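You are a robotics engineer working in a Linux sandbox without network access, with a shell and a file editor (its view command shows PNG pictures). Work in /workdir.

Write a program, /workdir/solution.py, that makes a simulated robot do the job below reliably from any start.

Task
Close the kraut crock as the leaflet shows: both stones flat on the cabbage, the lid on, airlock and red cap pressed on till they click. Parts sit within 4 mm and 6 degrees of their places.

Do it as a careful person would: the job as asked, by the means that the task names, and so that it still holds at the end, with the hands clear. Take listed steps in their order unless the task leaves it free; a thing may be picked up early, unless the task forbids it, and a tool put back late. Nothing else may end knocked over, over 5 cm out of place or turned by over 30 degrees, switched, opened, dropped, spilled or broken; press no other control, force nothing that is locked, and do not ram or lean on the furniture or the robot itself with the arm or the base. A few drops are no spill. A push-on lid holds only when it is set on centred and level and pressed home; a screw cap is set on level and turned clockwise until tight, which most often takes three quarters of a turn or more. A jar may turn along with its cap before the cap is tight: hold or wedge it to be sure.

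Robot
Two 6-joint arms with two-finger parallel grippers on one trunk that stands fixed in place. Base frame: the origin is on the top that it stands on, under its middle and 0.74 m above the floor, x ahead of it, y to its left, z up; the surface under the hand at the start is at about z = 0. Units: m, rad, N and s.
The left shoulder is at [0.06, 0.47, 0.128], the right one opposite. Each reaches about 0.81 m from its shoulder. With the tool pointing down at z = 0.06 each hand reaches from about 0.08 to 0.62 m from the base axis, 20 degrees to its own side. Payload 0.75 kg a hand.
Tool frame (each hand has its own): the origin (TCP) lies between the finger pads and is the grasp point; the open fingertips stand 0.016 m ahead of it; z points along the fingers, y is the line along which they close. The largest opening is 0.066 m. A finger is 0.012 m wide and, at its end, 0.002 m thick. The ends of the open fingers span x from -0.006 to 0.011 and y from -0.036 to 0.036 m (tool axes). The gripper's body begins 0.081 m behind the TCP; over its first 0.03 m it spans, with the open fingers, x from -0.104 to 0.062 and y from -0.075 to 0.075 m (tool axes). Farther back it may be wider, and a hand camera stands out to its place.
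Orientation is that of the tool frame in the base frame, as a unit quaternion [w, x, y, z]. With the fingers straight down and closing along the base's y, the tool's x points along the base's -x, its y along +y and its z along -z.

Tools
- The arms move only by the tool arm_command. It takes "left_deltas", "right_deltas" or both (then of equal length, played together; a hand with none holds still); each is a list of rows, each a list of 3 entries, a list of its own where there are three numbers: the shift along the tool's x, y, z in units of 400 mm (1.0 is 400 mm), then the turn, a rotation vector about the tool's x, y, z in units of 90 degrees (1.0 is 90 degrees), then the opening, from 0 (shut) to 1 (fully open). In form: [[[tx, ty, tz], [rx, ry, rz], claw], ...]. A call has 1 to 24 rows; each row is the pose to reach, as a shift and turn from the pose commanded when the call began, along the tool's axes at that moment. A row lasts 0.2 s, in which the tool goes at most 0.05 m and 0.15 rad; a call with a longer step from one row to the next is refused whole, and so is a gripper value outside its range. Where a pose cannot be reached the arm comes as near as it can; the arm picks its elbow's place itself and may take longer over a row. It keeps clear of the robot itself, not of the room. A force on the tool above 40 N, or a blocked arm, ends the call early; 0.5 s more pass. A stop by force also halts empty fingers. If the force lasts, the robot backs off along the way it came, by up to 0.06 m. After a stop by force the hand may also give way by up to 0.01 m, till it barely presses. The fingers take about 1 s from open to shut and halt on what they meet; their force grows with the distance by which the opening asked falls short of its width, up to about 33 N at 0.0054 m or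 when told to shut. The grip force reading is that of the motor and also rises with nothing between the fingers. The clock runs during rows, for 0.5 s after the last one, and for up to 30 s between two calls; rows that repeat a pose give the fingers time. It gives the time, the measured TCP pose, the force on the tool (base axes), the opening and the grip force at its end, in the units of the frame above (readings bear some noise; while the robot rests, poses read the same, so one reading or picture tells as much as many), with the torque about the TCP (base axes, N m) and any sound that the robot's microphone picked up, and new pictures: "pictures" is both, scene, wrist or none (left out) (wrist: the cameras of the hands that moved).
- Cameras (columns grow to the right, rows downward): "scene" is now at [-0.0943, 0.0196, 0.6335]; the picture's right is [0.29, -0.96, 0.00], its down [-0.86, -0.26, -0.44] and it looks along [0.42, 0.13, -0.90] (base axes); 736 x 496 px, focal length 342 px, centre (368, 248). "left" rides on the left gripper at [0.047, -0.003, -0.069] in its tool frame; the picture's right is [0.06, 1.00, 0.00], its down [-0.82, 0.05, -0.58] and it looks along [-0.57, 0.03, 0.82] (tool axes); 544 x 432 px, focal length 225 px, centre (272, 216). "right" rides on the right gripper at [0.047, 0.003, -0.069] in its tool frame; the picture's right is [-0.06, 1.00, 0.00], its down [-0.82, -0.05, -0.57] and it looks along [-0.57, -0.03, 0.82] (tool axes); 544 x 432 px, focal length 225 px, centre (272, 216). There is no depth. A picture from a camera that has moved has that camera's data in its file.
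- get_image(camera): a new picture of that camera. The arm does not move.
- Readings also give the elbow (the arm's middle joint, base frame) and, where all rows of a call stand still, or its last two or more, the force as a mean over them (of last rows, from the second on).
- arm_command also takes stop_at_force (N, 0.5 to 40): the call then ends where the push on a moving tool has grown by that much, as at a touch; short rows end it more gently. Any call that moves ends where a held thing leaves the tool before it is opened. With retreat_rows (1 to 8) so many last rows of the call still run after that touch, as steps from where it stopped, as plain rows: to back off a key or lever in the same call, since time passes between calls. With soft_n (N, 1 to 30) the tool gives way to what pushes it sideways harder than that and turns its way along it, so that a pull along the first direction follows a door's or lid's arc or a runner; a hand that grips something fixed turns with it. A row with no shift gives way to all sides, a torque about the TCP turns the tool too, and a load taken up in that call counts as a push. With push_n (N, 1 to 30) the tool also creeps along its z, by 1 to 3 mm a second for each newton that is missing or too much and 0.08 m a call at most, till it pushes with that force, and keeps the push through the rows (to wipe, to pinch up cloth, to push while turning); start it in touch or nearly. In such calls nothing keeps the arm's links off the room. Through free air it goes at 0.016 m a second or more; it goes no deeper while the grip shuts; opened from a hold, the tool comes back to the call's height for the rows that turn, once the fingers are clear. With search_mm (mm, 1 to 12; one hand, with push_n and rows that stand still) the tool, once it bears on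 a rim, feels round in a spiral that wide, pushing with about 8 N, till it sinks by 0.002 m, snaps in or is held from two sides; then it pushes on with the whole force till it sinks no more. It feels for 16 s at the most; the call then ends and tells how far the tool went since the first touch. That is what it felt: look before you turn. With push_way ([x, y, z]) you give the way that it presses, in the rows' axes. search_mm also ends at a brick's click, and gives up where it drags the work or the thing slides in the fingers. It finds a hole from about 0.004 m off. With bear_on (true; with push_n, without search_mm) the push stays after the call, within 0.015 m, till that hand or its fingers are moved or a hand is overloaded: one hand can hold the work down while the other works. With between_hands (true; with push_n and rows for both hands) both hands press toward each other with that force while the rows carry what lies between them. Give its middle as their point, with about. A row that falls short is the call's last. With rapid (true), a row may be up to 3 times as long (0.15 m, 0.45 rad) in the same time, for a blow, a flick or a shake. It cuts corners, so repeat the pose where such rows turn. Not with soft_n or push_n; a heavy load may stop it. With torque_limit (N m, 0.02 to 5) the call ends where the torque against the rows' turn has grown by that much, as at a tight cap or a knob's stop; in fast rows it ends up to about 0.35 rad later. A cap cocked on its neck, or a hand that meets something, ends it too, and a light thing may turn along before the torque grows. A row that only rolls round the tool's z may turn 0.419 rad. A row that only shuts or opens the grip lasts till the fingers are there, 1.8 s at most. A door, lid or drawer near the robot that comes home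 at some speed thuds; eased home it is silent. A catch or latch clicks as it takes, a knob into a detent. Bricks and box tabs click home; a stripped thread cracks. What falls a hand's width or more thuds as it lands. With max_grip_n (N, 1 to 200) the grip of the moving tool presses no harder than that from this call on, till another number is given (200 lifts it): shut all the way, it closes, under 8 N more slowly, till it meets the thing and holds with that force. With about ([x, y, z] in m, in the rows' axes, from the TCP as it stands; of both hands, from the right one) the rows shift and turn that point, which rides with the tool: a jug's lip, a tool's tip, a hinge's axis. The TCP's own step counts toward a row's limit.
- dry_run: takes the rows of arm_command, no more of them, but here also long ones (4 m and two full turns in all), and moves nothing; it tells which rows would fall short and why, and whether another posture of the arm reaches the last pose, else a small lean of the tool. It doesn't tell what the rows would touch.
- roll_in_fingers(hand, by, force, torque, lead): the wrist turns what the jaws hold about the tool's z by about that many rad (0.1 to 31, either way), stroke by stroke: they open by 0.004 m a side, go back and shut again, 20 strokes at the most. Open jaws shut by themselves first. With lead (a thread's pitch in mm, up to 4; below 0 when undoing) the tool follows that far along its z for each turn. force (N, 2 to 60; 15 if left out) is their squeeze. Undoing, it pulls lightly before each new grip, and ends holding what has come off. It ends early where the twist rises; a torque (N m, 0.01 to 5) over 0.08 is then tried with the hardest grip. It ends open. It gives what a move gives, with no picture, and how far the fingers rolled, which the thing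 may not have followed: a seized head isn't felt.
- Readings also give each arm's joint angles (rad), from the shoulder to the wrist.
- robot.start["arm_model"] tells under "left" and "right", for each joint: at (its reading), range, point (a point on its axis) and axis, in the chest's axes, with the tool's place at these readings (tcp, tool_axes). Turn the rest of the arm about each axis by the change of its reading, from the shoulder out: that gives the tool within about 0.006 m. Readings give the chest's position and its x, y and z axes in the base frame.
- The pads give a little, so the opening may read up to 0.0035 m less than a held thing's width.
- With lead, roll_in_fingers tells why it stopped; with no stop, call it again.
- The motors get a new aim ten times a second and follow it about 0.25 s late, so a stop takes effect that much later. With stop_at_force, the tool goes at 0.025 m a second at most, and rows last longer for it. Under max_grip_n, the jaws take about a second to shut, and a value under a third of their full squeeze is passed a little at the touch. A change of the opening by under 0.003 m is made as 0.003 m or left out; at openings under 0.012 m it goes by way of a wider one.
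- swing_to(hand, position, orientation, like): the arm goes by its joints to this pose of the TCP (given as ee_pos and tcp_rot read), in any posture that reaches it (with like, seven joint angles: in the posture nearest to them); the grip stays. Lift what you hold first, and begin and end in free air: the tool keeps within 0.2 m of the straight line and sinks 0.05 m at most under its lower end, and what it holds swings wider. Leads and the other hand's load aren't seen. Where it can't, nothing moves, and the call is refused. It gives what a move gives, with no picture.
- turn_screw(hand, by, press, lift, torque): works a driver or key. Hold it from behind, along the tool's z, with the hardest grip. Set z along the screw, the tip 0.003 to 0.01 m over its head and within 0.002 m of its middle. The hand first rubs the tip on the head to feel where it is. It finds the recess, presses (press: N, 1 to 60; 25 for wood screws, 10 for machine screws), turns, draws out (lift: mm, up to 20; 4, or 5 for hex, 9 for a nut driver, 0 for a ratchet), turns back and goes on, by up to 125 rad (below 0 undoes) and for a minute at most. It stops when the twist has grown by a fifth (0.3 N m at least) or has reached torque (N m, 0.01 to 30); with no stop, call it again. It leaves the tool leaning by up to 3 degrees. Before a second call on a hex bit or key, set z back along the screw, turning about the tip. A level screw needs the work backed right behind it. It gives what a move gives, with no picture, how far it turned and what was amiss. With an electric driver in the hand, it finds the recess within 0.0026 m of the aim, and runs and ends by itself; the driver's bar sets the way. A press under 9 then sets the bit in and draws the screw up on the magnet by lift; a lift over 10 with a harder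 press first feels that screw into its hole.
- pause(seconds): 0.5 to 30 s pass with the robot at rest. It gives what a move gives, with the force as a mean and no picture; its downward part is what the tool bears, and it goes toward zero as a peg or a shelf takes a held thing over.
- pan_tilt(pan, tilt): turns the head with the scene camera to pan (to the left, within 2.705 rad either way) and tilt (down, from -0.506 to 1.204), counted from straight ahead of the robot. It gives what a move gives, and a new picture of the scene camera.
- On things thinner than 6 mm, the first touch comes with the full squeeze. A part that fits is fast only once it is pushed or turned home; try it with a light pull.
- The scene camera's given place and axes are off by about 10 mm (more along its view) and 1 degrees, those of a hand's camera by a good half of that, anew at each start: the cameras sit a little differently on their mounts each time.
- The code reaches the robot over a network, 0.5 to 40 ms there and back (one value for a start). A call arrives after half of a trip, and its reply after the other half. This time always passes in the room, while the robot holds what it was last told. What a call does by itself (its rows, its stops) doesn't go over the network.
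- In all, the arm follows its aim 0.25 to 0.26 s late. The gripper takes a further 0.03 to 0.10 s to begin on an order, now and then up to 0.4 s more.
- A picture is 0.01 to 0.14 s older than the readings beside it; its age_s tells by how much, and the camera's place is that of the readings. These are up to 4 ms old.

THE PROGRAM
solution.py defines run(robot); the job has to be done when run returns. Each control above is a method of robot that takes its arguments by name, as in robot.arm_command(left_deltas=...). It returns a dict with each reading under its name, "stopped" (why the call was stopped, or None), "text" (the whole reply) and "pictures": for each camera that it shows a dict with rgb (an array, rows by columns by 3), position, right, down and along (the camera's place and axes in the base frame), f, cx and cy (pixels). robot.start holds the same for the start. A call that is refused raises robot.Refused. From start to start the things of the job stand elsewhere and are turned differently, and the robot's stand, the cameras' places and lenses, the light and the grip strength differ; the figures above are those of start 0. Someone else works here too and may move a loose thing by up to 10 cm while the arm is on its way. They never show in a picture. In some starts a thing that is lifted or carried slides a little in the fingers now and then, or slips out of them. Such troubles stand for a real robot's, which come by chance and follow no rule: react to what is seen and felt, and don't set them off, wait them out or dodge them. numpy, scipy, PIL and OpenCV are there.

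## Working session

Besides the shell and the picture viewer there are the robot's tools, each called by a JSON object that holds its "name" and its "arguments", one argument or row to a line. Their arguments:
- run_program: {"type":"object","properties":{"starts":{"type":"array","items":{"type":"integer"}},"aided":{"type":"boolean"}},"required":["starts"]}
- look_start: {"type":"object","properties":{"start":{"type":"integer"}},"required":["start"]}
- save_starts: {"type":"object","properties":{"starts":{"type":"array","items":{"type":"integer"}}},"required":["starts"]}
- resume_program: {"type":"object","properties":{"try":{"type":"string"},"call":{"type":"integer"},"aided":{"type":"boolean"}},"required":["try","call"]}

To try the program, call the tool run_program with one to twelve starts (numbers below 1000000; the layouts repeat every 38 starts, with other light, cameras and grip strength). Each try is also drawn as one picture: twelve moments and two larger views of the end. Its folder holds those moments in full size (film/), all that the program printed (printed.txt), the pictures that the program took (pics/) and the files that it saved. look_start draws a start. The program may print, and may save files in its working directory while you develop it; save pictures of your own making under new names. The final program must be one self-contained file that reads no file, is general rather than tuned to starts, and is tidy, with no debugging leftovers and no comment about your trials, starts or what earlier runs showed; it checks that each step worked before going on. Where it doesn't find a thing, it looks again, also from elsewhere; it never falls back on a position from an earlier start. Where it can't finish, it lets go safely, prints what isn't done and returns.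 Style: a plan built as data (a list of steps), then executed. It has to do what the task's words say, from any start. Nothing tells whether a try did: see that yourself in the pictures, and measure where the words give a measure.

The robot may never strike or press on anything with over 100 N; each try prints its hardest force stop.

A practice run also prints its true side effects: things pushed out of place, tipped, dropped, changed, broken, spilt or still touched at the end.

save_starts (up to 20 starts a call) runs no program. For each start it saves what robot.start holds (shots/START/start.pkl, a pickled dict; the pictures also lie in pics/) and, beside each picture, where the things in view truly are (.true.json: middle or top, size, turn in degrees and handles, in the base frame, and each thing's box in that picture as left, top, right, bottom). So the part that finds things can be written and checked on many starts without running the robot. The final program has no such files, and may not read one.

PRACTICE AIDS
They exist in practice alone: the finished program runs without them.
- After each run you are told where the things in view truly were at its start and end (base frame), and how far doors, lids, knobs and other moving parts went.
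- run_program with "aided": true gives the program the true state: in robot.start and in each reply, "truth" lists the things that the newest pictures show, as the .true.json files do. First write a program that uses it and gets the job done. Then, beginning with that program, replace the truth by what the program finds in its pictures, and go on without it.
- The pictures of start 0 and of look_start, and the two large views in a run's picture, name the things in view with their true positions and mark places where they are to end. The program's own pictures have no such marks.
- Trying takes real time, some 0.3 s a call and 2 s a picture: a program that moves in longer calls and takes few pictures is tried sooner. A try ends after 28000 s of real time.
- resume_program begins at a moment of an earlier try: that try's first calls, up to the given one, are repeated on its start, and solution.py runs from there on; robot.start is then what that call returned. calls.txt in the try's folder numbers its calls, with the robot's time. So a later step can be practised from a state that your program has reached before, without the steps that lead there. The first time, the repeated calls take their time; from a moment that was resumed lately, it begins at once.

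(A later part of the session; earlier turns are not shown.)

```bash
cd /workdir/dev; cat src/a_base.py src/j_job.py
```

```text
import contextlib
import itertools
from typing import NamedTuple

import cv2
import numpy as np
from scipy.spatial.transform import Rotation

EX, EY, EZ = np.eye(3)
DOWN = np.diag([-1.0, 1.0, -1.0])  # the axes of a tool that points straight down
DEG = np.pi / 180
MM = 0.001


# ---------------------------------------------------------------- the plan

class Step(NamedTuple):
    part: str
    onto: str  # None for the table
    height: float  # of the seat, above the underside of what the part goes onto
    way: tuple  # where the part halts for a look: (y, z) from its seat, and how closely, in millimetres
    landmarks: tuple = ()  # what shows the hand's camera where the seat is; without any the scene camera helps
    facing: str = None  # the part whose flat edge it has to face
    clicks: bool = False


STONE_WAY = ((-6, 85, None), (-6, 60, 2.5), (-1, 21, 1.5), (0, 5, 1.5))
LID_WAY = ((0, 40, None), (0, 14, 1.5))
AIRLOCK_WAY = ((45, 38, None), (0, 26, 1.2), (0, 17, 1.5), (0, 10, None))
CAP_WAY = ((0, 40, None), (0, 15, 1.2), (0, 7, None))
TABLE_WAY = ((0, 35, None), (0, 7, 3))

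PLAN = [
    Step('stone 1', 'crock', 72 * MM, STONE_WAY, landmarks=('crock',), facing='stone 2'),
    Step('stone 2', 'crock', 72 * MM, STONE_WAY, landmarks=('crock', 'stone 1'), facing='stone 1'),
    Step('lid', 'crock', 117 * MM, LID_WAY),
    Step('airlock', 'lid', 19.2 * MM, AIRLOCK_WAY, landmarks=('lid',), clicks=True),
    Step('cap', 'airlock', 66 * MM, CAP_WAY, landmarks=('lid', 'airlock'), clicks=True),
]


# ---------------------------------------------------------------- geometry

def rot(vector):
    return cv2.Rodrigues(np.asarray(vector, float).reshape(3, 1))[0]


def rotvec(matrix):
    return Rotation.from_matrix(matrix).as_rotvec()


def spin(axis, angles):
    """Rotations about x, y or z (axis 0, 1 or 2), one for each angle."""
    first, second = (axis + 1) % 3, (axis + 2) % 3
    out = np.zeros(np.shape(angles) + (3, 3))
    out[..., axis, axis] = 1
    out[..., first, first] = out[..., second, second] = np.cos(angles)
    out[..., second, first], out[..., first, second] = np.sin(angles), -np.sin(angles)
    return out


def pose(rotation=None, place=(0, 0, 0)):
    """A 4 x 4 frame, or a stack of them."""
    rotation = np.eye(3) if rotation is None else rotation
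    out = np.zeros(np.broadcast_shapes(np.shape(rotation)[:-2], np.shape(place)[:-1]) + (4, 4))
    out[..., :3, :3], out[..., :3, 3], out[..., 3, 3] = rotation, place, 1
    return out


def inv(frame):
    return np.linalg.inv(frame)


def apply(frame, points):
    place = frame[:3, 3] if frame.ndim == 2 else frame[..., None, :3, 3]
    return np.asarray(points) @ np.swapaxes(frame[..., :3, :3], -1, -2) + place


def nudged(frame, twist):
    """The frame shifted by twist[:3] and turned about its own origin by twist[3:] (outer axes)."""
    return pose(rot(twist[3:]) @ frame[:3, :3], frame[:3, 3] + twist[:3])


def shifted(frame, offset):
    return pose(frame[..., :3, :3], frame[..., :3, 3] + offset)


def backed(frame, distance):
    """The frame drawn back along its own z."""
    return frame @ pose(None, -EZ * distance)


def twist_between(start, end):
    return np.r_[end[:3, 3] - start[:3, 3], rotvec(end[:3, :3] @ start[:3, :3].T)]


def norm(vector):
    return float(np.linalg.norm(vector))


def unit(vectors):
    return vectors / (np.linalg.norm(vectors, axis=-1, keepdims=True) + 1e-12)


def heading(angle):
    return np.array([np.cos(angle), np.sin(angle), 0.0])


def bearing(vector):
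    return float(np.arctan2(vector[1], vector[0]))



# ---------------------------------------------------------------- the job

SEATING_FORCES = (1, 3)
CLICKING_FORCES = (3, 6, 9, 12, 15, 18, 22, 26)
TOP_FORCES = (4, 9, 14, 19, 24, 28, 32, 36, 40)
SIDE_TOLERANCE, LEVEL_TOLERANCE, UNPRESSED = 3.5 * MM, 4.5 * MM, 9 * MM
MISS_WEIGHTS = np.array([1, 1, 0.6, 0.04, 0.04, 0.04])
LOOKOUTS = [(x, side * y, 0.24) for side in (1, -1) for x, y in ((0.3, 0.55), (0.45, 0.25), (0.25, 0.2), (0.05, 0.2))]
PANS = (0.0, 0.6, -0.6)
ATTEMPTS = 8
HALF_TURN = pose(spin(2, np.pi))
MEETINGS = np.array([pose(spin(0, side * slope * DEG) @ spin(2, roll * DEG), (x, 0, z))
                     for side in (1, -1) for slope in (70, 90, 110) for roll in range(0, 360, 30)
                     for x in (0.2, 0.3, 0.4) for z in (0.22, 0.3, 0.38)])


class Job:
    def __init__(self, robot):
        self.rig = Rig(robot)
        self.world, self.belief = World(self.rig), self.rig.belief
        self.done, self.busy = [], None

    # Moving about

    def travel(self, hand, posture):
        *corners, _ = Planner(self.world, hand, self.world.held_by(hand), other_at_home=False).way_to(posture)
        errors = hand.posture - hand.joints
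        hand.follow([*(corners - errors), hand.joints_for(hand.arm.tool(posture), posture - errors)])

    def park(self, hand):
        if not hand.at_home:
            self.travel(hand, hand.home)

    def use(self, hand, tool):
        """Make room for a hand that is about to work with its tool at this frame."""
        self.busy = hand, hand.arm.solve(tool)
        for other in self.rig.hands:
            if other is not hand:
                self.park(other)
        return hand

    def reach_over(self, point, part=None):
        """The empty hand, and the frame of its tool, that best put the shut fingertips on this point."""
        tools, awkward, _ = grips_from_above(np.divide(point, MM), range(0, 360, 15), range(0, 41, 10))
        tools = backed(tools, 7 * MM)
        hands = [hand for hand in self.rig.hands if not self.world.held_by(hand)]
        costs = np.array([Planner(self.world, hand, part).costs(tools, 0, 0.02) + awkward for hand in hands])
        if np.isinf(costs).all():
            raise Blocked('no hand gets there')
        which, best = np.unravel_index(costs.argmin(), costs.shape)
        return self.use(hands[which], tools[best]), tools[best]

    def steer(self, hand, target, look, tolerance, carried=None):
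        """Move and look, until the tool, or the part that it carries, stands at target() within tolerance."""
        for _ in range(4):
            hand.move(target() @ self.belief.where(hand.name, carried or hand.name), speed=0.06)
            before = target()
            look()
            if norm((target() - before)[:3, 3]) > 0.025:
                raise Trouble('the goal has moved')
            miss = norm(twist_between(self.belief.where(carried or hand.name), target()) * MISS_WEIGHTS)
            if tolerance is None or miss < tolerance * MM:
                return
        if miss > 2.5 * tolerance * MM:
            raise Trouble(f'the {hand.name} hand does not get to its place')

    # Looking

    def sights(self):
        """Pictures of the table from more and more places."""
        yield self.rig.scene_sight()
        for hand in self.rig.hands:
            yield self.rig.hand_sight(hand)
        for hand in self.rig.hands:
            self.park(hand)
        for pan in PANS:
            yield self.rig.scene_sight(pan)
        over_crock = apply(self.belief.where('crock'), [0.19 * EZ, 0.26 * EZ]) if self.world.knows('crock') else []
        for point in (*over_crock, *LOOKOUTS):
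            with contextlib.suppress(Blocked):
                hand, tool = self.reach_over(point)
                hand.asked = FULL_OPENING
                self.travel(hand, hand.arm.solve(tool))
                yield self.rig.hand_sight(hand)

    def survey(self, names):
        for sight in self.sights():
            self.world.review(sight)
            if all(map(self.world.knows, names)):
                return
        raise Trouble('not found: ' + ', '.join(name for name in names if not self.world.knows(name)))

    def expect(self, sight, names):
        """Learn from these things in a picture; they have to be about where they were."""
        for name in names:
            if self.world.observe(sight, name) is False:
                if self.belief.line(name)[0] not in KINDS:
                    self.belief.loosen(name, sigmas(6, 10))
                    if self.world.observe(sight, name) is not False:
                        continue
                elif name == 'airlock' and name in self.done:
                    continue
                elif KINDS[name] is WEIGHT_STONE or name not in self.done:
                    self.world.lost.add(name)
                raise Trouble(f'the {name} is not seen where it should be')

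    # Taking and putting

    def choose(self, step):
        """The hand, its grip, the seat, and the spot on the table where the part is to be laid first, if any."""
        support, rise = self.belief.where(step.onto), step.way[0][1] * MM
        seats = pose(spin(2, np.arange(0, 360, 15) * DEG), EZ * step.height)
        later = 0
        if step.facing in self.done:
            seats = self.opposite(step)[None]
        elif step.facing:
            later = np.minimum(Routes(self.world, step.facing, support @ seats @ HALF_TURN, rise).costs, 50)
        mine = Routes(self.world, step.part, support @ seats, rise)
        best = np.argmin(mine.costs + later)
        if np.isinf(mine.costs[best]):
            raise Blocked(f'no hand can bring the {step.part} to its seat')
        return *mine.choices[mine.first[best]], seats[best], mine.stops[best]

    def opposite(self, step):
        """The seat in the crock that the other stone leaves free."""
        frame = self.belief.where(step.facing, step.onto)
        return pose(spin(2, bearing(-frame[:3, 0])), (*frame[:2, 3] / 2, step.height))

    def seize(self, hand, name, grip):
        handling = KINDS[name].handling

        def look():
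            self.expect(self.rig.hand_sight(hand), [name])

        hand.asked = handling.let_go if self.belief.parent[name] else handling.gape
        self.travel(hand, hand.arm.solve(backed(self.belief.where(name) @ grip, 0.07)))
        look()
        for distance, tolerance in ((0.028, 3), (0, 1.5)):
            self.steer(hand, lambda: backed(self.belief.where(name) @ grip, distance), look, tolerance)
        hand.grip(0)
        if abs(hand.opening - handling.width) > 3 * MM:
            raise Trouble(f'the grip on the {name} missed')
        self.world.handled.add(name)
        self.belief.attach(name, hand.name)
        self.belief.loosen(name, sigmas(1.5, 2.5))
        hand.load = handling.weight

    def fetch(self, hand, grip, name):
        on_table = self.belief.parent[name] is None
        self.seize(self.use(hand, self.belief.where(name) @ grip), name, grip)
        hand.move(shifted(hand.tool, Planner(self.world, hand, name).way_up() if on_table else EZ * LIFT))
        self.belief.fade(hand.name, 0.5, WANDER)
        self.expect(self.rig.hand_sight(hand), [name])

    def upside_down(self, hand, name):
        """Look whether a held part shows the hand its hollow side."""
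        if not KINDS[name].hollow:
            return False
        sight = self.rig.hand_sight(hand)
        self.expect(sight, [name])
        spread = np.diag(sigmas(0.3, 1) ** 2)
        return fit(sight, KINDS[name].hollow, self.belief.where(name, hand.camera), spread).quality > GOOD_FIT + 0.06

    def turn_over(self, giver, name):
        """Let the other hand take a round part from its far side."""
        taker = next(hand for hand in self.rig.hands if hand is not giver)
        handling, held = KINDS[name].handling, self.belief.where(giver.name, name)
        flip = pose(spin(0, np.pi), EZ * KINDS[name].shape.profile[:, 1].max())
        grips = handling.grips[(abs((flip @ handling.grips)[:, :3, 1] @ held[:3, 1]) < 0.2) & (handling.awkward < 0.5)]
        own, taking = Planner(self.world, giver, name), Planner(self.world, taker, name)
        costs = own.costs(MEETINGS @ held, FULL_OPENING, 0)[:, None] \
            + taking.costs(MEETINGS[:, None] @ flip @ grips, FULL_OPENING, 0)
        meeting, grip = np.unravel_index(costs.argmin(), costs.shape)
        self.travel(self.use(giver, MEETINGS[meeting] @ held), giver.arm.solve(MEETINGS[meeting] @ held))
        self.expect(self.rig.hand_sight(giver), [name])
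        self.belief.loosen(name, sigmas(7, 4))
        self.seize(taker, name, flip @ grips[grip])
        self.belief.put(name, taker.name, self.belief.where(name, taker.name) @ flip, sigmas(2, 4))
        giver.load = 0
        giver.grip(FULL_OPENING)
        giver.move(backed(giver.tool, 0.07))
        self.park(giver)
        self.expect(self.rig.hand_sight(taker), [name])

    def lay(self, hand, step, seat):
        """Bring the held part down on a seat (a frame in what it goes onto) and let go."""
        name = step.part

        def above(side, height):
            frame = self.belief.where(step.onto) @ (self.opposite(step) if step.facing in self.done else seat)
            return shifted(frame, (frame[:3, 1] * side + EZ * height) * MM)

        def tool_at(frame):
            return frame @ self.belief.where(hand.name, name)

        self.travel(self.use(hand, tool_at(above(0, 0))), hand.arm.solve(tool_at(above(*step.way[0][:2]))))
        self.watch(hand, step)
        for side, height, tolerance in step.way[1:]:
            self.steer(hand, lambda: above(side, height), lambda: self.watch(hand, step), tolerance, name)
        if not step.clicks:
            hand.move(tool_at(above(0, 0)), speed=0.04)
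        for force in CLICKING_FORCES if step.clicks else SEATING_FORCES:
            if force > KINDS[name].handling.hold or not hand.press(tool_at(above(0, 0)), force) or self.rig.clicked:
                break
        self.belief.attach(name, step.onto)
        self.belief.loosen(name, sigmas((1.5, 1.5, 4), 2))
        hand.load = 0
        hand.press(hand.tool, 0)
        hand.grip(KINDS[name].handling.let_go)
        self.belief.fade(hand.name, 0.5, WANDER)
        hand.move(backed(hand.tool, 0.065))

    def watch(self, hand, step):
        """Look at a part and at its seat."""
        self.belief.loosen(step.part, sigmas(0.3, 0.5))
        self.expect(self.rig.hand_sight(hand), [step.part, *step.landmarks])
        if step.onto and not step.landmarks:
            sight = self.rig.scene_sight()
            self.world.observe(sight, step.part)
            self.expect(sight, [self.world.marker(step.onto)])

    def settle(self, name, support, height, centred=False):
        """A part that was let go rests level at the height of its support."""
        frame = self.belief.where(name, support)
        rest = KINDS[name].rest if support is None else np.eye(4)
        spot = frame @ inv(rest)
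        place = EZ * height + (0 if centred else spot[:3, 3] * [1, 1, 0])
        self.belief.put(name, support, pose(spin(2, bearing(spot[:3, 0])), place) @ rest)
        self.belief.loosen(name, sliding(name, 5 if support is None else 0.3 if centred else 1, 2))

    def press_from_above(self, step):
        """Press a part home with the tips of the shut fingers."""
        top = EZ * KINDS[step.part].shape.profile[:, 1].max()
        first = apply(self.belief.where(step.part), top)
        hand, tool = self.reach_over(first, step.part)

        def above(height):
            return shifted(tool, apply(self.belief.where(step.part), top) - first + EZ * height)

        hand.asked = 0
        self.travel(hand, hand.arm.solve(above(0.035)))
        self.watch(hand, step)
        self.steer(hand, lambda: above(0.006), lambda: self.watch(hand, step), 2)
        hand.move(above(0), speed=0.04)
        for force in TOP_FORCES:
            if not hand.press(above(0), force) or self.rig.clicked:
                break
        hand.press(hand.tool, 0)
        hand.move(above(0.04))

    # One step of the plan

    def seated(self, hand, step):
        """Look whether a part that is not held sits on its seat; one that clicks may still stand a little high."""
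        self.watch(hand, step)
        frame = shifted(self.belief.where(step.part, step.onto), -EZ * step.height)
        heights = apply(frame, hull(KINDS[step.part].shape) * [1, 1, 0])[:, 2]
        return norm(frame[:2, 3]) < SIDE_TOLERANCE and abs(heights).max() < LEVEL_TOLERANCE + UNPRESSED * step.clicks

    def inspect(self, step):
        """Have a close look at a part with the hand that is likely to take it."""
        try:
            hand, grip, _, _ = self.choose(step)
            tool = self.belief.where(step.part) @ grip
        except Blocked:
            hand, tool = self.reach_over(self.belief.where(step.part)[:3, 3] + EZ * 0.13)
        lookout = Planner(self.world, hand).raised(hand.arm.solve(backed(tool, 0.07)), 0.17)
        self.travel(self.use(hand, tool), lookout)
        self.world.review(self.rig.hand_sight(hand))
        if not self.world.knows(step.part):
            raise Trouble(f'the {step.part} is not seen where it should be')
        return hand

    def attempt(self, step):
        """Move the part once. Tells if it now sits on its seat; else it has only been made easier to bring there."""
        name = step.part
        self.survey([each for each in (name, step.onto, step.facing) if each])
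        if name not in map(self.world.held_by, self.rig.hands):
            hand = self.inspect(step)
            if self.belief.parent[name] == step.onto and not step.clicks and self.seated(hand, step):
                return True
            self.fetch(*self.choose(step)[:2], name)
        hand, _, seat, stop = self.choose(step)
        if self.upside_down(hand, name):
            self.turn_over(hand, name)
            return False
        if stop is not None:
            self.lay_aside(hand, name, stop)
            return False
        self.lay(hand, step, seat)
        if step.clicks and self.rig.clicked:
            return True
        if not self.seated(hand, step):
            raise Trouble(f'the {name} does not sit right')
        if step.clicks:
            self.press_from_above(step)
            if not self.rig.clicked:
                raise Trouble(f'the {name} did not click')
        return True

    def lay_aside(self, hand, name, spot):
        self.lay(hand, Step(name, None, 0, TABLE_WAY), spot)
        self.settle(name, None, 0)

    def recover(self):
        """Bring the hands into free air after a step that went wrong."""
        if self.busy and np.isfinite(self.busy[1]).all():
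            self.busy[0].shunned.append(self.busy[1])
        for hand in sorted(self.rig.hands, key=lambda each: bool(self.world.held_by(each))):
            name = self.world.held_by(hand)
            if name and hand.opening < KINDS[name].handling.width - 8 * MM:
                self.settle(name, None, 0)
                self.world.lost.add(name)
                name, hand.load = None, 0
            hand.rest()
            low = hand.tool[2, 3] < 0.25
            if name and low:
                hand.move(shifted(hand.tool, EZ * 0.03))
            elif low:
                hand.grip(hand.asked or hand.opening + 10 * MM)
                hand.move(backed(hand.tool, 0.05))
                self.park(hand)

    def carry_out(self, step):
        self.rig.clicked = False
        for hand in self.rig.hands:
            hand.shunned.clear()
        for _ in range(ATTEMPTS):
            self.busy = None
            try:
                seated = self.attempt(step)
            except Trouble as trouble:
                print(f'{step.part}: {trouble}')
                seated = step.clicks and self.rig.clicked and self.belief.parent.get(step.part) == step.onto
                with contextlib.suppress(Trouble):
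                    self.recover()
            if seated:
                self.settle(step.part, step.onto, step.height, centred=step.clicks)
                self.done.append(step.part)
                return True
        return False

    def begin(self):
        """Get to know the hands' cameras, take the hands out of the view and look round the table."""
        for hand in self.rig.hands:
            with contextlib.suppress(Trouble):
                known = self.rig.calibrate(hand)
                self.park(hand)
                if not known:
                    self.rig.calibrate(hand)
        for pan in PANS:
            if self.world.lost:
                self.world.review(self.rig.scene_sight(pan))

    def finish(self):
        """Lay down what is still held and draw the hands clear."""
        for hand in self.rig.hands:
            name = self.world.held_by(hand)
            if name:
                planner = Planner(self.world, hand, name)
                spots = planner.free_spots(name)
                costs = planner.costs(spots @ self.belief.where(hand.name, name), FULL_OPENING, LIFT)
                for spot in spots[np.argsort(costs)[:3]]:
                    with contextlib.suppress(Trouble):
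                        if self.world.held_by(hand):
                            self.lay_aside(hand, name, spot)
            with contextlib.suppress(Trouble):
                self.park(hand)


def run(robot):
    job = Job(robot)
    job.begin()
    for step in PLAN:
        if not job.carry_out(step):
            break
    job.finish()
    left = [step.part for step in PLAN if step.part not in job.done]
    print('Not done: ' + ', '.join(left) if left else 'The crock is closed.')
```

```bash
cd /workdir/dev; cat src/e_belief.py src/f_rig.py
```

```text
# ---------------------------------------------------------------- what is known of where things are

def both_ways(rotation):
    return np.kron(np.eye(2), rotation)


def sigmas(shift, turn):
    """Standard deviations of a twist, from millimetres and degrees (one number or three for each)."""
    return np.r_[np.broadcast_to(shift, 3) * MM, np.broadcast_to(turn, 3) * DEG]


class Belief:
    """A Kalman filter over a tree of frames: links, cameras and parts. The root, None, is the table.

    Each frame lies in its parent at told @ fix. told comes from readings, fix is learnt from pictures.
    """

    def __init__(self):
        self.parent, self.told, self.fix, self.slot = {}, {}, {}, {}
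        self.covariance = np.zeros((0, 0))

    def put(self, name, parent, told, spread=np.zeros(6)):
        """Enter a frame anew, with the standard deviations spread in its own axes."""
        if name not in self.slot:
            self.slot[name] = slice(len(self.covariance), len(self.covariance) + 6)
            self.covariance = np.pad(self.covariance, (0, 6))
        self.parent[name], self.told[name], self.fix[name] = parent, told, np.eye(4)
        self.fade(name, 0, spread)

    def line(self, name):
        return [] if name is None else self.line(self.parent[name]) + [name]

    def where(self, name, viewer=None):
        frame = np.eye(4) if viewer is None else inv(self.where(viewer))
        for link in self.line(name):
            frame = frame @ self.told[link] @ self.fix[link]
        return frame

    def _jacobian(self, name, viewer):
        """How the twist of name against viewer, in the viewer's axes, depends on the errors of all frames."""
        origin, jacobian = self.where(name)[:3, 3], np.zeros((6, len(self.covariance)))
        for sign, end in ((1, name), (-1, viewer)):
            frame = np.eye(4)
            for link in self.line(end):
                frame = frame @ self.told[link] @ self.fix[link]
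                block = both_ways(frame[:3, :3])
                block[:3, 3:] = np.cross(frame[:3, :3].T, origin - frame[:3, 3]).T
                jacobian[:, self.slot[link]] += sign * block
        return both_ways(self.where(viewer)[:3, :3].T) @ jacobian

    def spread(self, name, viewer=None):
        jacobian = self._jacobian(name, viewer)
        return jacobian @ self.covariance @ jacobian.T

    def loosen(self, name, spread):
        """Allow for a move of name in its parent, with these standard deviations in the table's axes."""
        turn = both_ways(self.where(name)[:3, :3].T) * spread
        self.covariance[self.slot[name], self.slot[name]] += turn @ turn.T

    def fade(self, name, keep, spread):
        """Keep only a share of what was learnt about a frame whose error wanders within spread."""
        slot = self.slot[name]
        self.fix[name] = nudged(np.eye(4), keep * twist_between(np.eye(4), self.fix[name]))
        self.covariance[slot] *= keep
        self.covariance[:, slot] *= keep
        self.covariance[slot, slot] += (1 - keep ** 2) * np.diag(spread ** 2)

    def attach(self, name, parent):
        """From now on name moves with parent."""
        local, change = self.where(name, parent), np.eye(len(self.covariance))
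        change[self.slot[name]] = both_ways(local[:3, :3].T) @ self._jacobian(name, parent)
        self.covariance = change @ self.covariance @ change.T
        self.parent[name], self.told[name], self.fix[name] = parent, local, np.eye(4)

    def surprise(self, name, viewer, match):
        """The squared distance, in standard deviations, of a match from what was expected."""
        twist = twist_between(self.where(name, viewer), match.frame)
        spread = self.spread(name, viewer) + match.bias
        return twist @ np.linalg.solve(np.eye(6) + match.information @ spread, match.information @ twist)

    def learn(self, name, viewer, match):
        soften = inv(np.eye(6) + match.information @ match.bias)
        information, pull, total = soften @ match.information, soften @ match.pull, 0 * self.covariance[0]
        for _ in range(2):
            jacobian = self._jacobian(name, viewer)
            shared = self.covariance @ jacobian.T
            gain = shared @ inv(np.eye(6) + information @ jacobian @ shared)
            miss = twist_between(self.where(name, viewer), match.frame) + jacobian @ total
            step = gain @ (information @ miss + pull) - total
            total += step
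            for link, slot in self.slot.items():
                self.fix[link] = self.fix[link] @ nudged(np.eye(4), step[slot])
        self.covariance -= gain @ information @ shared.T
        self.covariance = (self.covariance + self.covariance.T) / 2


# ---------------------------------------------------------------- the robot: hands and cameras

FULL_OPENING = 0.066
JOINT_ERRORS = (1.5, 0.5, 0.5, 3, 2, 3)
WANDER = sigmas(1.0, 0.3)
SCENE_CAMERA_ERROR = sigmas((8, 8, 14), 1)
HEAD_TILT = 1.0


class Trouble(Exception):
    """A step did not go as planned."""


class Blocked(Trouble):
    """There is no free way for a hand."""


class Hand:
    """One arm with its gripper: joints is what it reads, aim what it was last told."""

    def __init__(self, rig, name, start):
        self.rig, self.belief, self.name, self.camera = rig, rig.belief, name, name + ' camera'
        self.arm = Arm(np.add(start['arm_model'][name]['point'][1], start['chest position']))
        self.joints = np.delete(start[name + '_joint angles'], 2)
        self.load, self.opening, self.asked = 0.0, FULL_OPENING, FULL_OPENING
        self.aim = self.arm.aim(self.joints, 0, self.load)
        self.home = self.arm.solve(self.arm.foot @ pose(DOWN, (0.22, 0, 0.28)))
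        self.shunned = []  # postures in which something went wrong
        self.links = [f'{name} link {k}' for k in range(6)]
        for link, parent, axis, error in zip(self.links, [None] + self.links, JOINT_AXES, JOINT_ERRORS):
            shift, skew = (0.4, 0.1) if parent else (2, 0.3)
            self.belief.put(link, parent, np.eye(4), sigmas(shift, skew + np.eye(3)[axis] * error))
        self.belief.put(name, self.links[-1], LINK_TO_TOOL, WANDER)
        self.read(start)
        mount = inv(self.tool) @ camera_frame(start['pictures'][name])
        self.belief.put(self.camera, name, mount, sigmas(5, 0.45))

    @property
    def tool(self):
        return self.belief.where(self.name)

    @property
    def posture(self):
        """The joint angles with what was learnt about their errors."""
        errors = [rotvec(self.belief.fix[link][:3, :3])[axis] for link, axis in zip(self.links, JOINT_AXES)]
        return self.joints + errors * self.arm.senses

    @property
    def at_home(self):
        return abs(self.home - self.posture).max() < 0.2

    def read(self, reply):
        turn = Rotation.from_quat(np.roll(reply[self.name + '_tcp_rot'], -1)).as_matrix()
        joints = np.delete(reply[self.name + '_joint angles'], 2)
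        miss = twist_between(self.arm.tool(joints), pose(turn, reply[self.name + '_ee_pos']))
        joints = joints + self.arm.correction(joints, miss, 0.01)
        self.belief.fade(self.name, np.exp(-norm(joints - self.joints)), WANDER)
        self.belief.told.update(zip(self.links, self.arm.links(joints)))
        self.joints, self.opening = joints, reply[self.name + '_opening']

    def joints_for(self, tool, joints):
        """The readings, near joints, at which the tool truly stands as given."""
        for _ in range(12):
            frames = [link @ self.belief.fix[name] for name, link in zip(self.links, self.arm.links(joints))]
            reached = np.linalg.multi_dot(frames + [LINK_TO_TOOL, self.belief.fix[self.name]])
            joints = joints + self.arm.correction(joints, twist_between(reached, tool), 0.02)
        return joints

    def play(self, aims, **options):
        """Send these joint angles, one set for each row, and return the reply."""
        start = inv(self.arm.tool(self.aim))
        rows = [[(step[:3, 3] / 0.4).tolist(), (rotvec(step[:3, :3]) * 2 / np.pi).tolist(), self.asked / FULL_OPENING]
                for step in start @ self.arm.tool(np.array(aims))]
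        reply = self.rig.call('arm_command', **{self.name + '_deltas': rows}, **options)
        self.aim = self.joints if reply['stopped'] else aims[-1]
        if 'out of reach' in reply['text']:
            self.rest()
        return reply

    def _paced(self, corners, speed):
        """Joint angles along the corners, a row apart, easing in and out."""
        dense = np.vstack([np.linspace(a, b, 40) for a, b in zip(corners, corners[1:])])
        tools = self.arm.tool(dense)
        shifts = np.linalg.norm(np.diff(tools[:, :3, 3], axis=0), axis=1)
        turns = np.linalg.norm(np.diff(tools[:, :3, :3], axis=0), axis=(1, 2)) / np.sqrt(2)
        swings = abs(np.diff(dense, axis=0)).max(1)
        clock = np.r_[0, np.cumsum(np.max([shifts / (0.2 * speed), turns / 0.115, swings / 0.15], axis=0) + 1e-9)]
        count = int(np.ceil(clock[-1] + min(2, clock[-1])))
        strides = np.minimum(np.minimum(np.arange(1, count + 1), np.arange(count, 0, -1)), 3)
        times = np.cumsum(strides) / strides.sum() * clock[-1]
        return np.array([np.interp(times, clock, column) for column in dense.T]).T

    def follow(self, corners, speed=0.15, **options):
        """Move through free air by way of these joint angles."""
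        path = self._paced([self.joints, *corners], speed)
        trends = np.diff([self.joints, *path], axis=0) * len(path)
        aims = [self.arm.aim(joints, trend, self.load) for joints, trend in zip(path, trends)]
        for part in np.array_split(aims + aims[-1:], 1 + len(aims) // 24):
            reply = self.play(part, **options)
            if reply['stopped']:
                raise Trouble(f'the {self.name} hand was stopped: {reply["stopped"]}')
        if abs(path[-1] - self.joints).max() > 0.08:
            raise Trouble(f'the {self.name} arm fell short')
        self.aim = self.aim - 0.4 * np.clip(path[-1] - self.joints, -0.02, 0.02)

    def move(self, tool, speed=0.08, **options):
        """Move the tool along a short straight line."""
        start, corners = self.tool, [self.joints]
        for share in (0.25, 0.5, 0.75, 1):
            corners.append(self.joints_for(nudged(start, share * twist_between(start, tool)), corners[-1]))
        self.follow(corners[1:], speed, **options)

    def press(self, tool, force):
        """Press down with this force, keeping over the given frame."""
        joints = self.joints_for(shifted(tool, EZ * (self.tool - tool)[2, 3]), self.joints)
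        trend = self.arm.correction(joints, np.r_[-0.02 * EZ * (force > 0), 0, 0, 0], 0.01)
        aim = self.arm.aim(joints, trend, -force)
        return not self.play([*np.linspace(self.aim, aim, 5)[1:], aim, aim, aim])['stopped']

    def rest(self):
        """Tell the arm to stay just where it is."""
        tool = self.arm.tool(self.arm.aim(self.joints, 0, self.load))
        self.aim = self.arm.aim(self.joints, 0, self.load)
        self.rig.call('swing_to', hand=self.name, position=tool[:3, 3].tolist(),
                      orientation=np.roll(Rotation.from_matrix(tool[:3, :3]).as_quat(), 1).tolist(),
                      like=np.insert(self.aim, 2, 0).tolist())

    def grip(self, opening, **options):
        self.asked = float(np.clip(opening, 0, FULL_OPENING))
        self.play([self.arm.aim(self.joints, 0, self.load)] * 8, **options)


class Rig:
    """The robot, and what is believed about it and the things around it."""

    def __init__(self, robot):
        self.robot, self.belief, self.reply = robot, Belief(), robot.start
        self.hands = [Hand(self, name, robot.start) for name in ('left', 'right')]
        self.belief.put('scene camera', None, np.eye(4), SCENE_CAMERA_ERROR)
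        self.pan, self.clicked = None, False

    def call(self, control, **arguments):
        try:
            self.reply = getattr(self.robot, control)(**arguments)
        except self.robot.Refused as refusal:
            raise Trouble(f'{control} was refused: {refusal}') from refusal
        for hand in self.hands:
            hand.read(self.reply)
        self.clicked |= any(line.startswith('heard') and ('snap' in line or 'click' in line)
                            for line in self.reply['text'].splitlines())
        return self.reply

    def picture(self, camera):
        return self.robot.get_image(camera=camera)['pictures'][camera]

    def calibrate(self, hand):
        """Learn from the outline of the fingers how the hand's camera sits."""
        sight = Sight(self.picture(hand.name), hand.name, darks_only=True)
        pair = hand.name, hand.camera
        match = fit(sight, Fingers(hand.opening), self.belief.where(*pair), self.belief.spread(*pair))
        if match.quality > 0.55:
            self.belief.learn(*pair, match)
        return match.quality > 0.55

    def hand_sight(self, hand):
        sight = Sight(self.picture(hand.name), hand.name)
        sight.hidden = Fingers(hand.opening).shadow(sight, self.belief.where(hand.name, hand.camera))
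        return sight

    def scene_sight(self, pan=0.0):
        if pan == self.pan:
            sight = Sight(self.picture('scene'))
        else:
            sight = Sight(self.call('pan_tilt', pan=pan, tilt=HEAD_TILT)['pictures']['scene'])
            self.belief.fade('scene camera', 0.98, SCENE_CAMERA_ERROR)
            self.pan = pan
        self.belief.told[sight.camera] = sight.told
        view = self.belief.where(None, sight.camera)
        balls = [ball for hand in self.hands for ball in zip(hand.arm.balls(hand.posture, hand.opening), BALL_RADII)]
        balls += [(share * MAST_TOP, MAST_RADIUS if share else MAST_FOOT_RADIUS) for share in np.linspace(0, 1, 16)]
        rings = [circle(radius, apply(view, middle), radius)[0] for middle, radius in balls]
        feet = [apply(view @ hand.arm.foot, hull(ARM_FOOT)) for hand in self.hands]
        sight.hidden = sight.silhouettes(rings + feet)
        return sight
```

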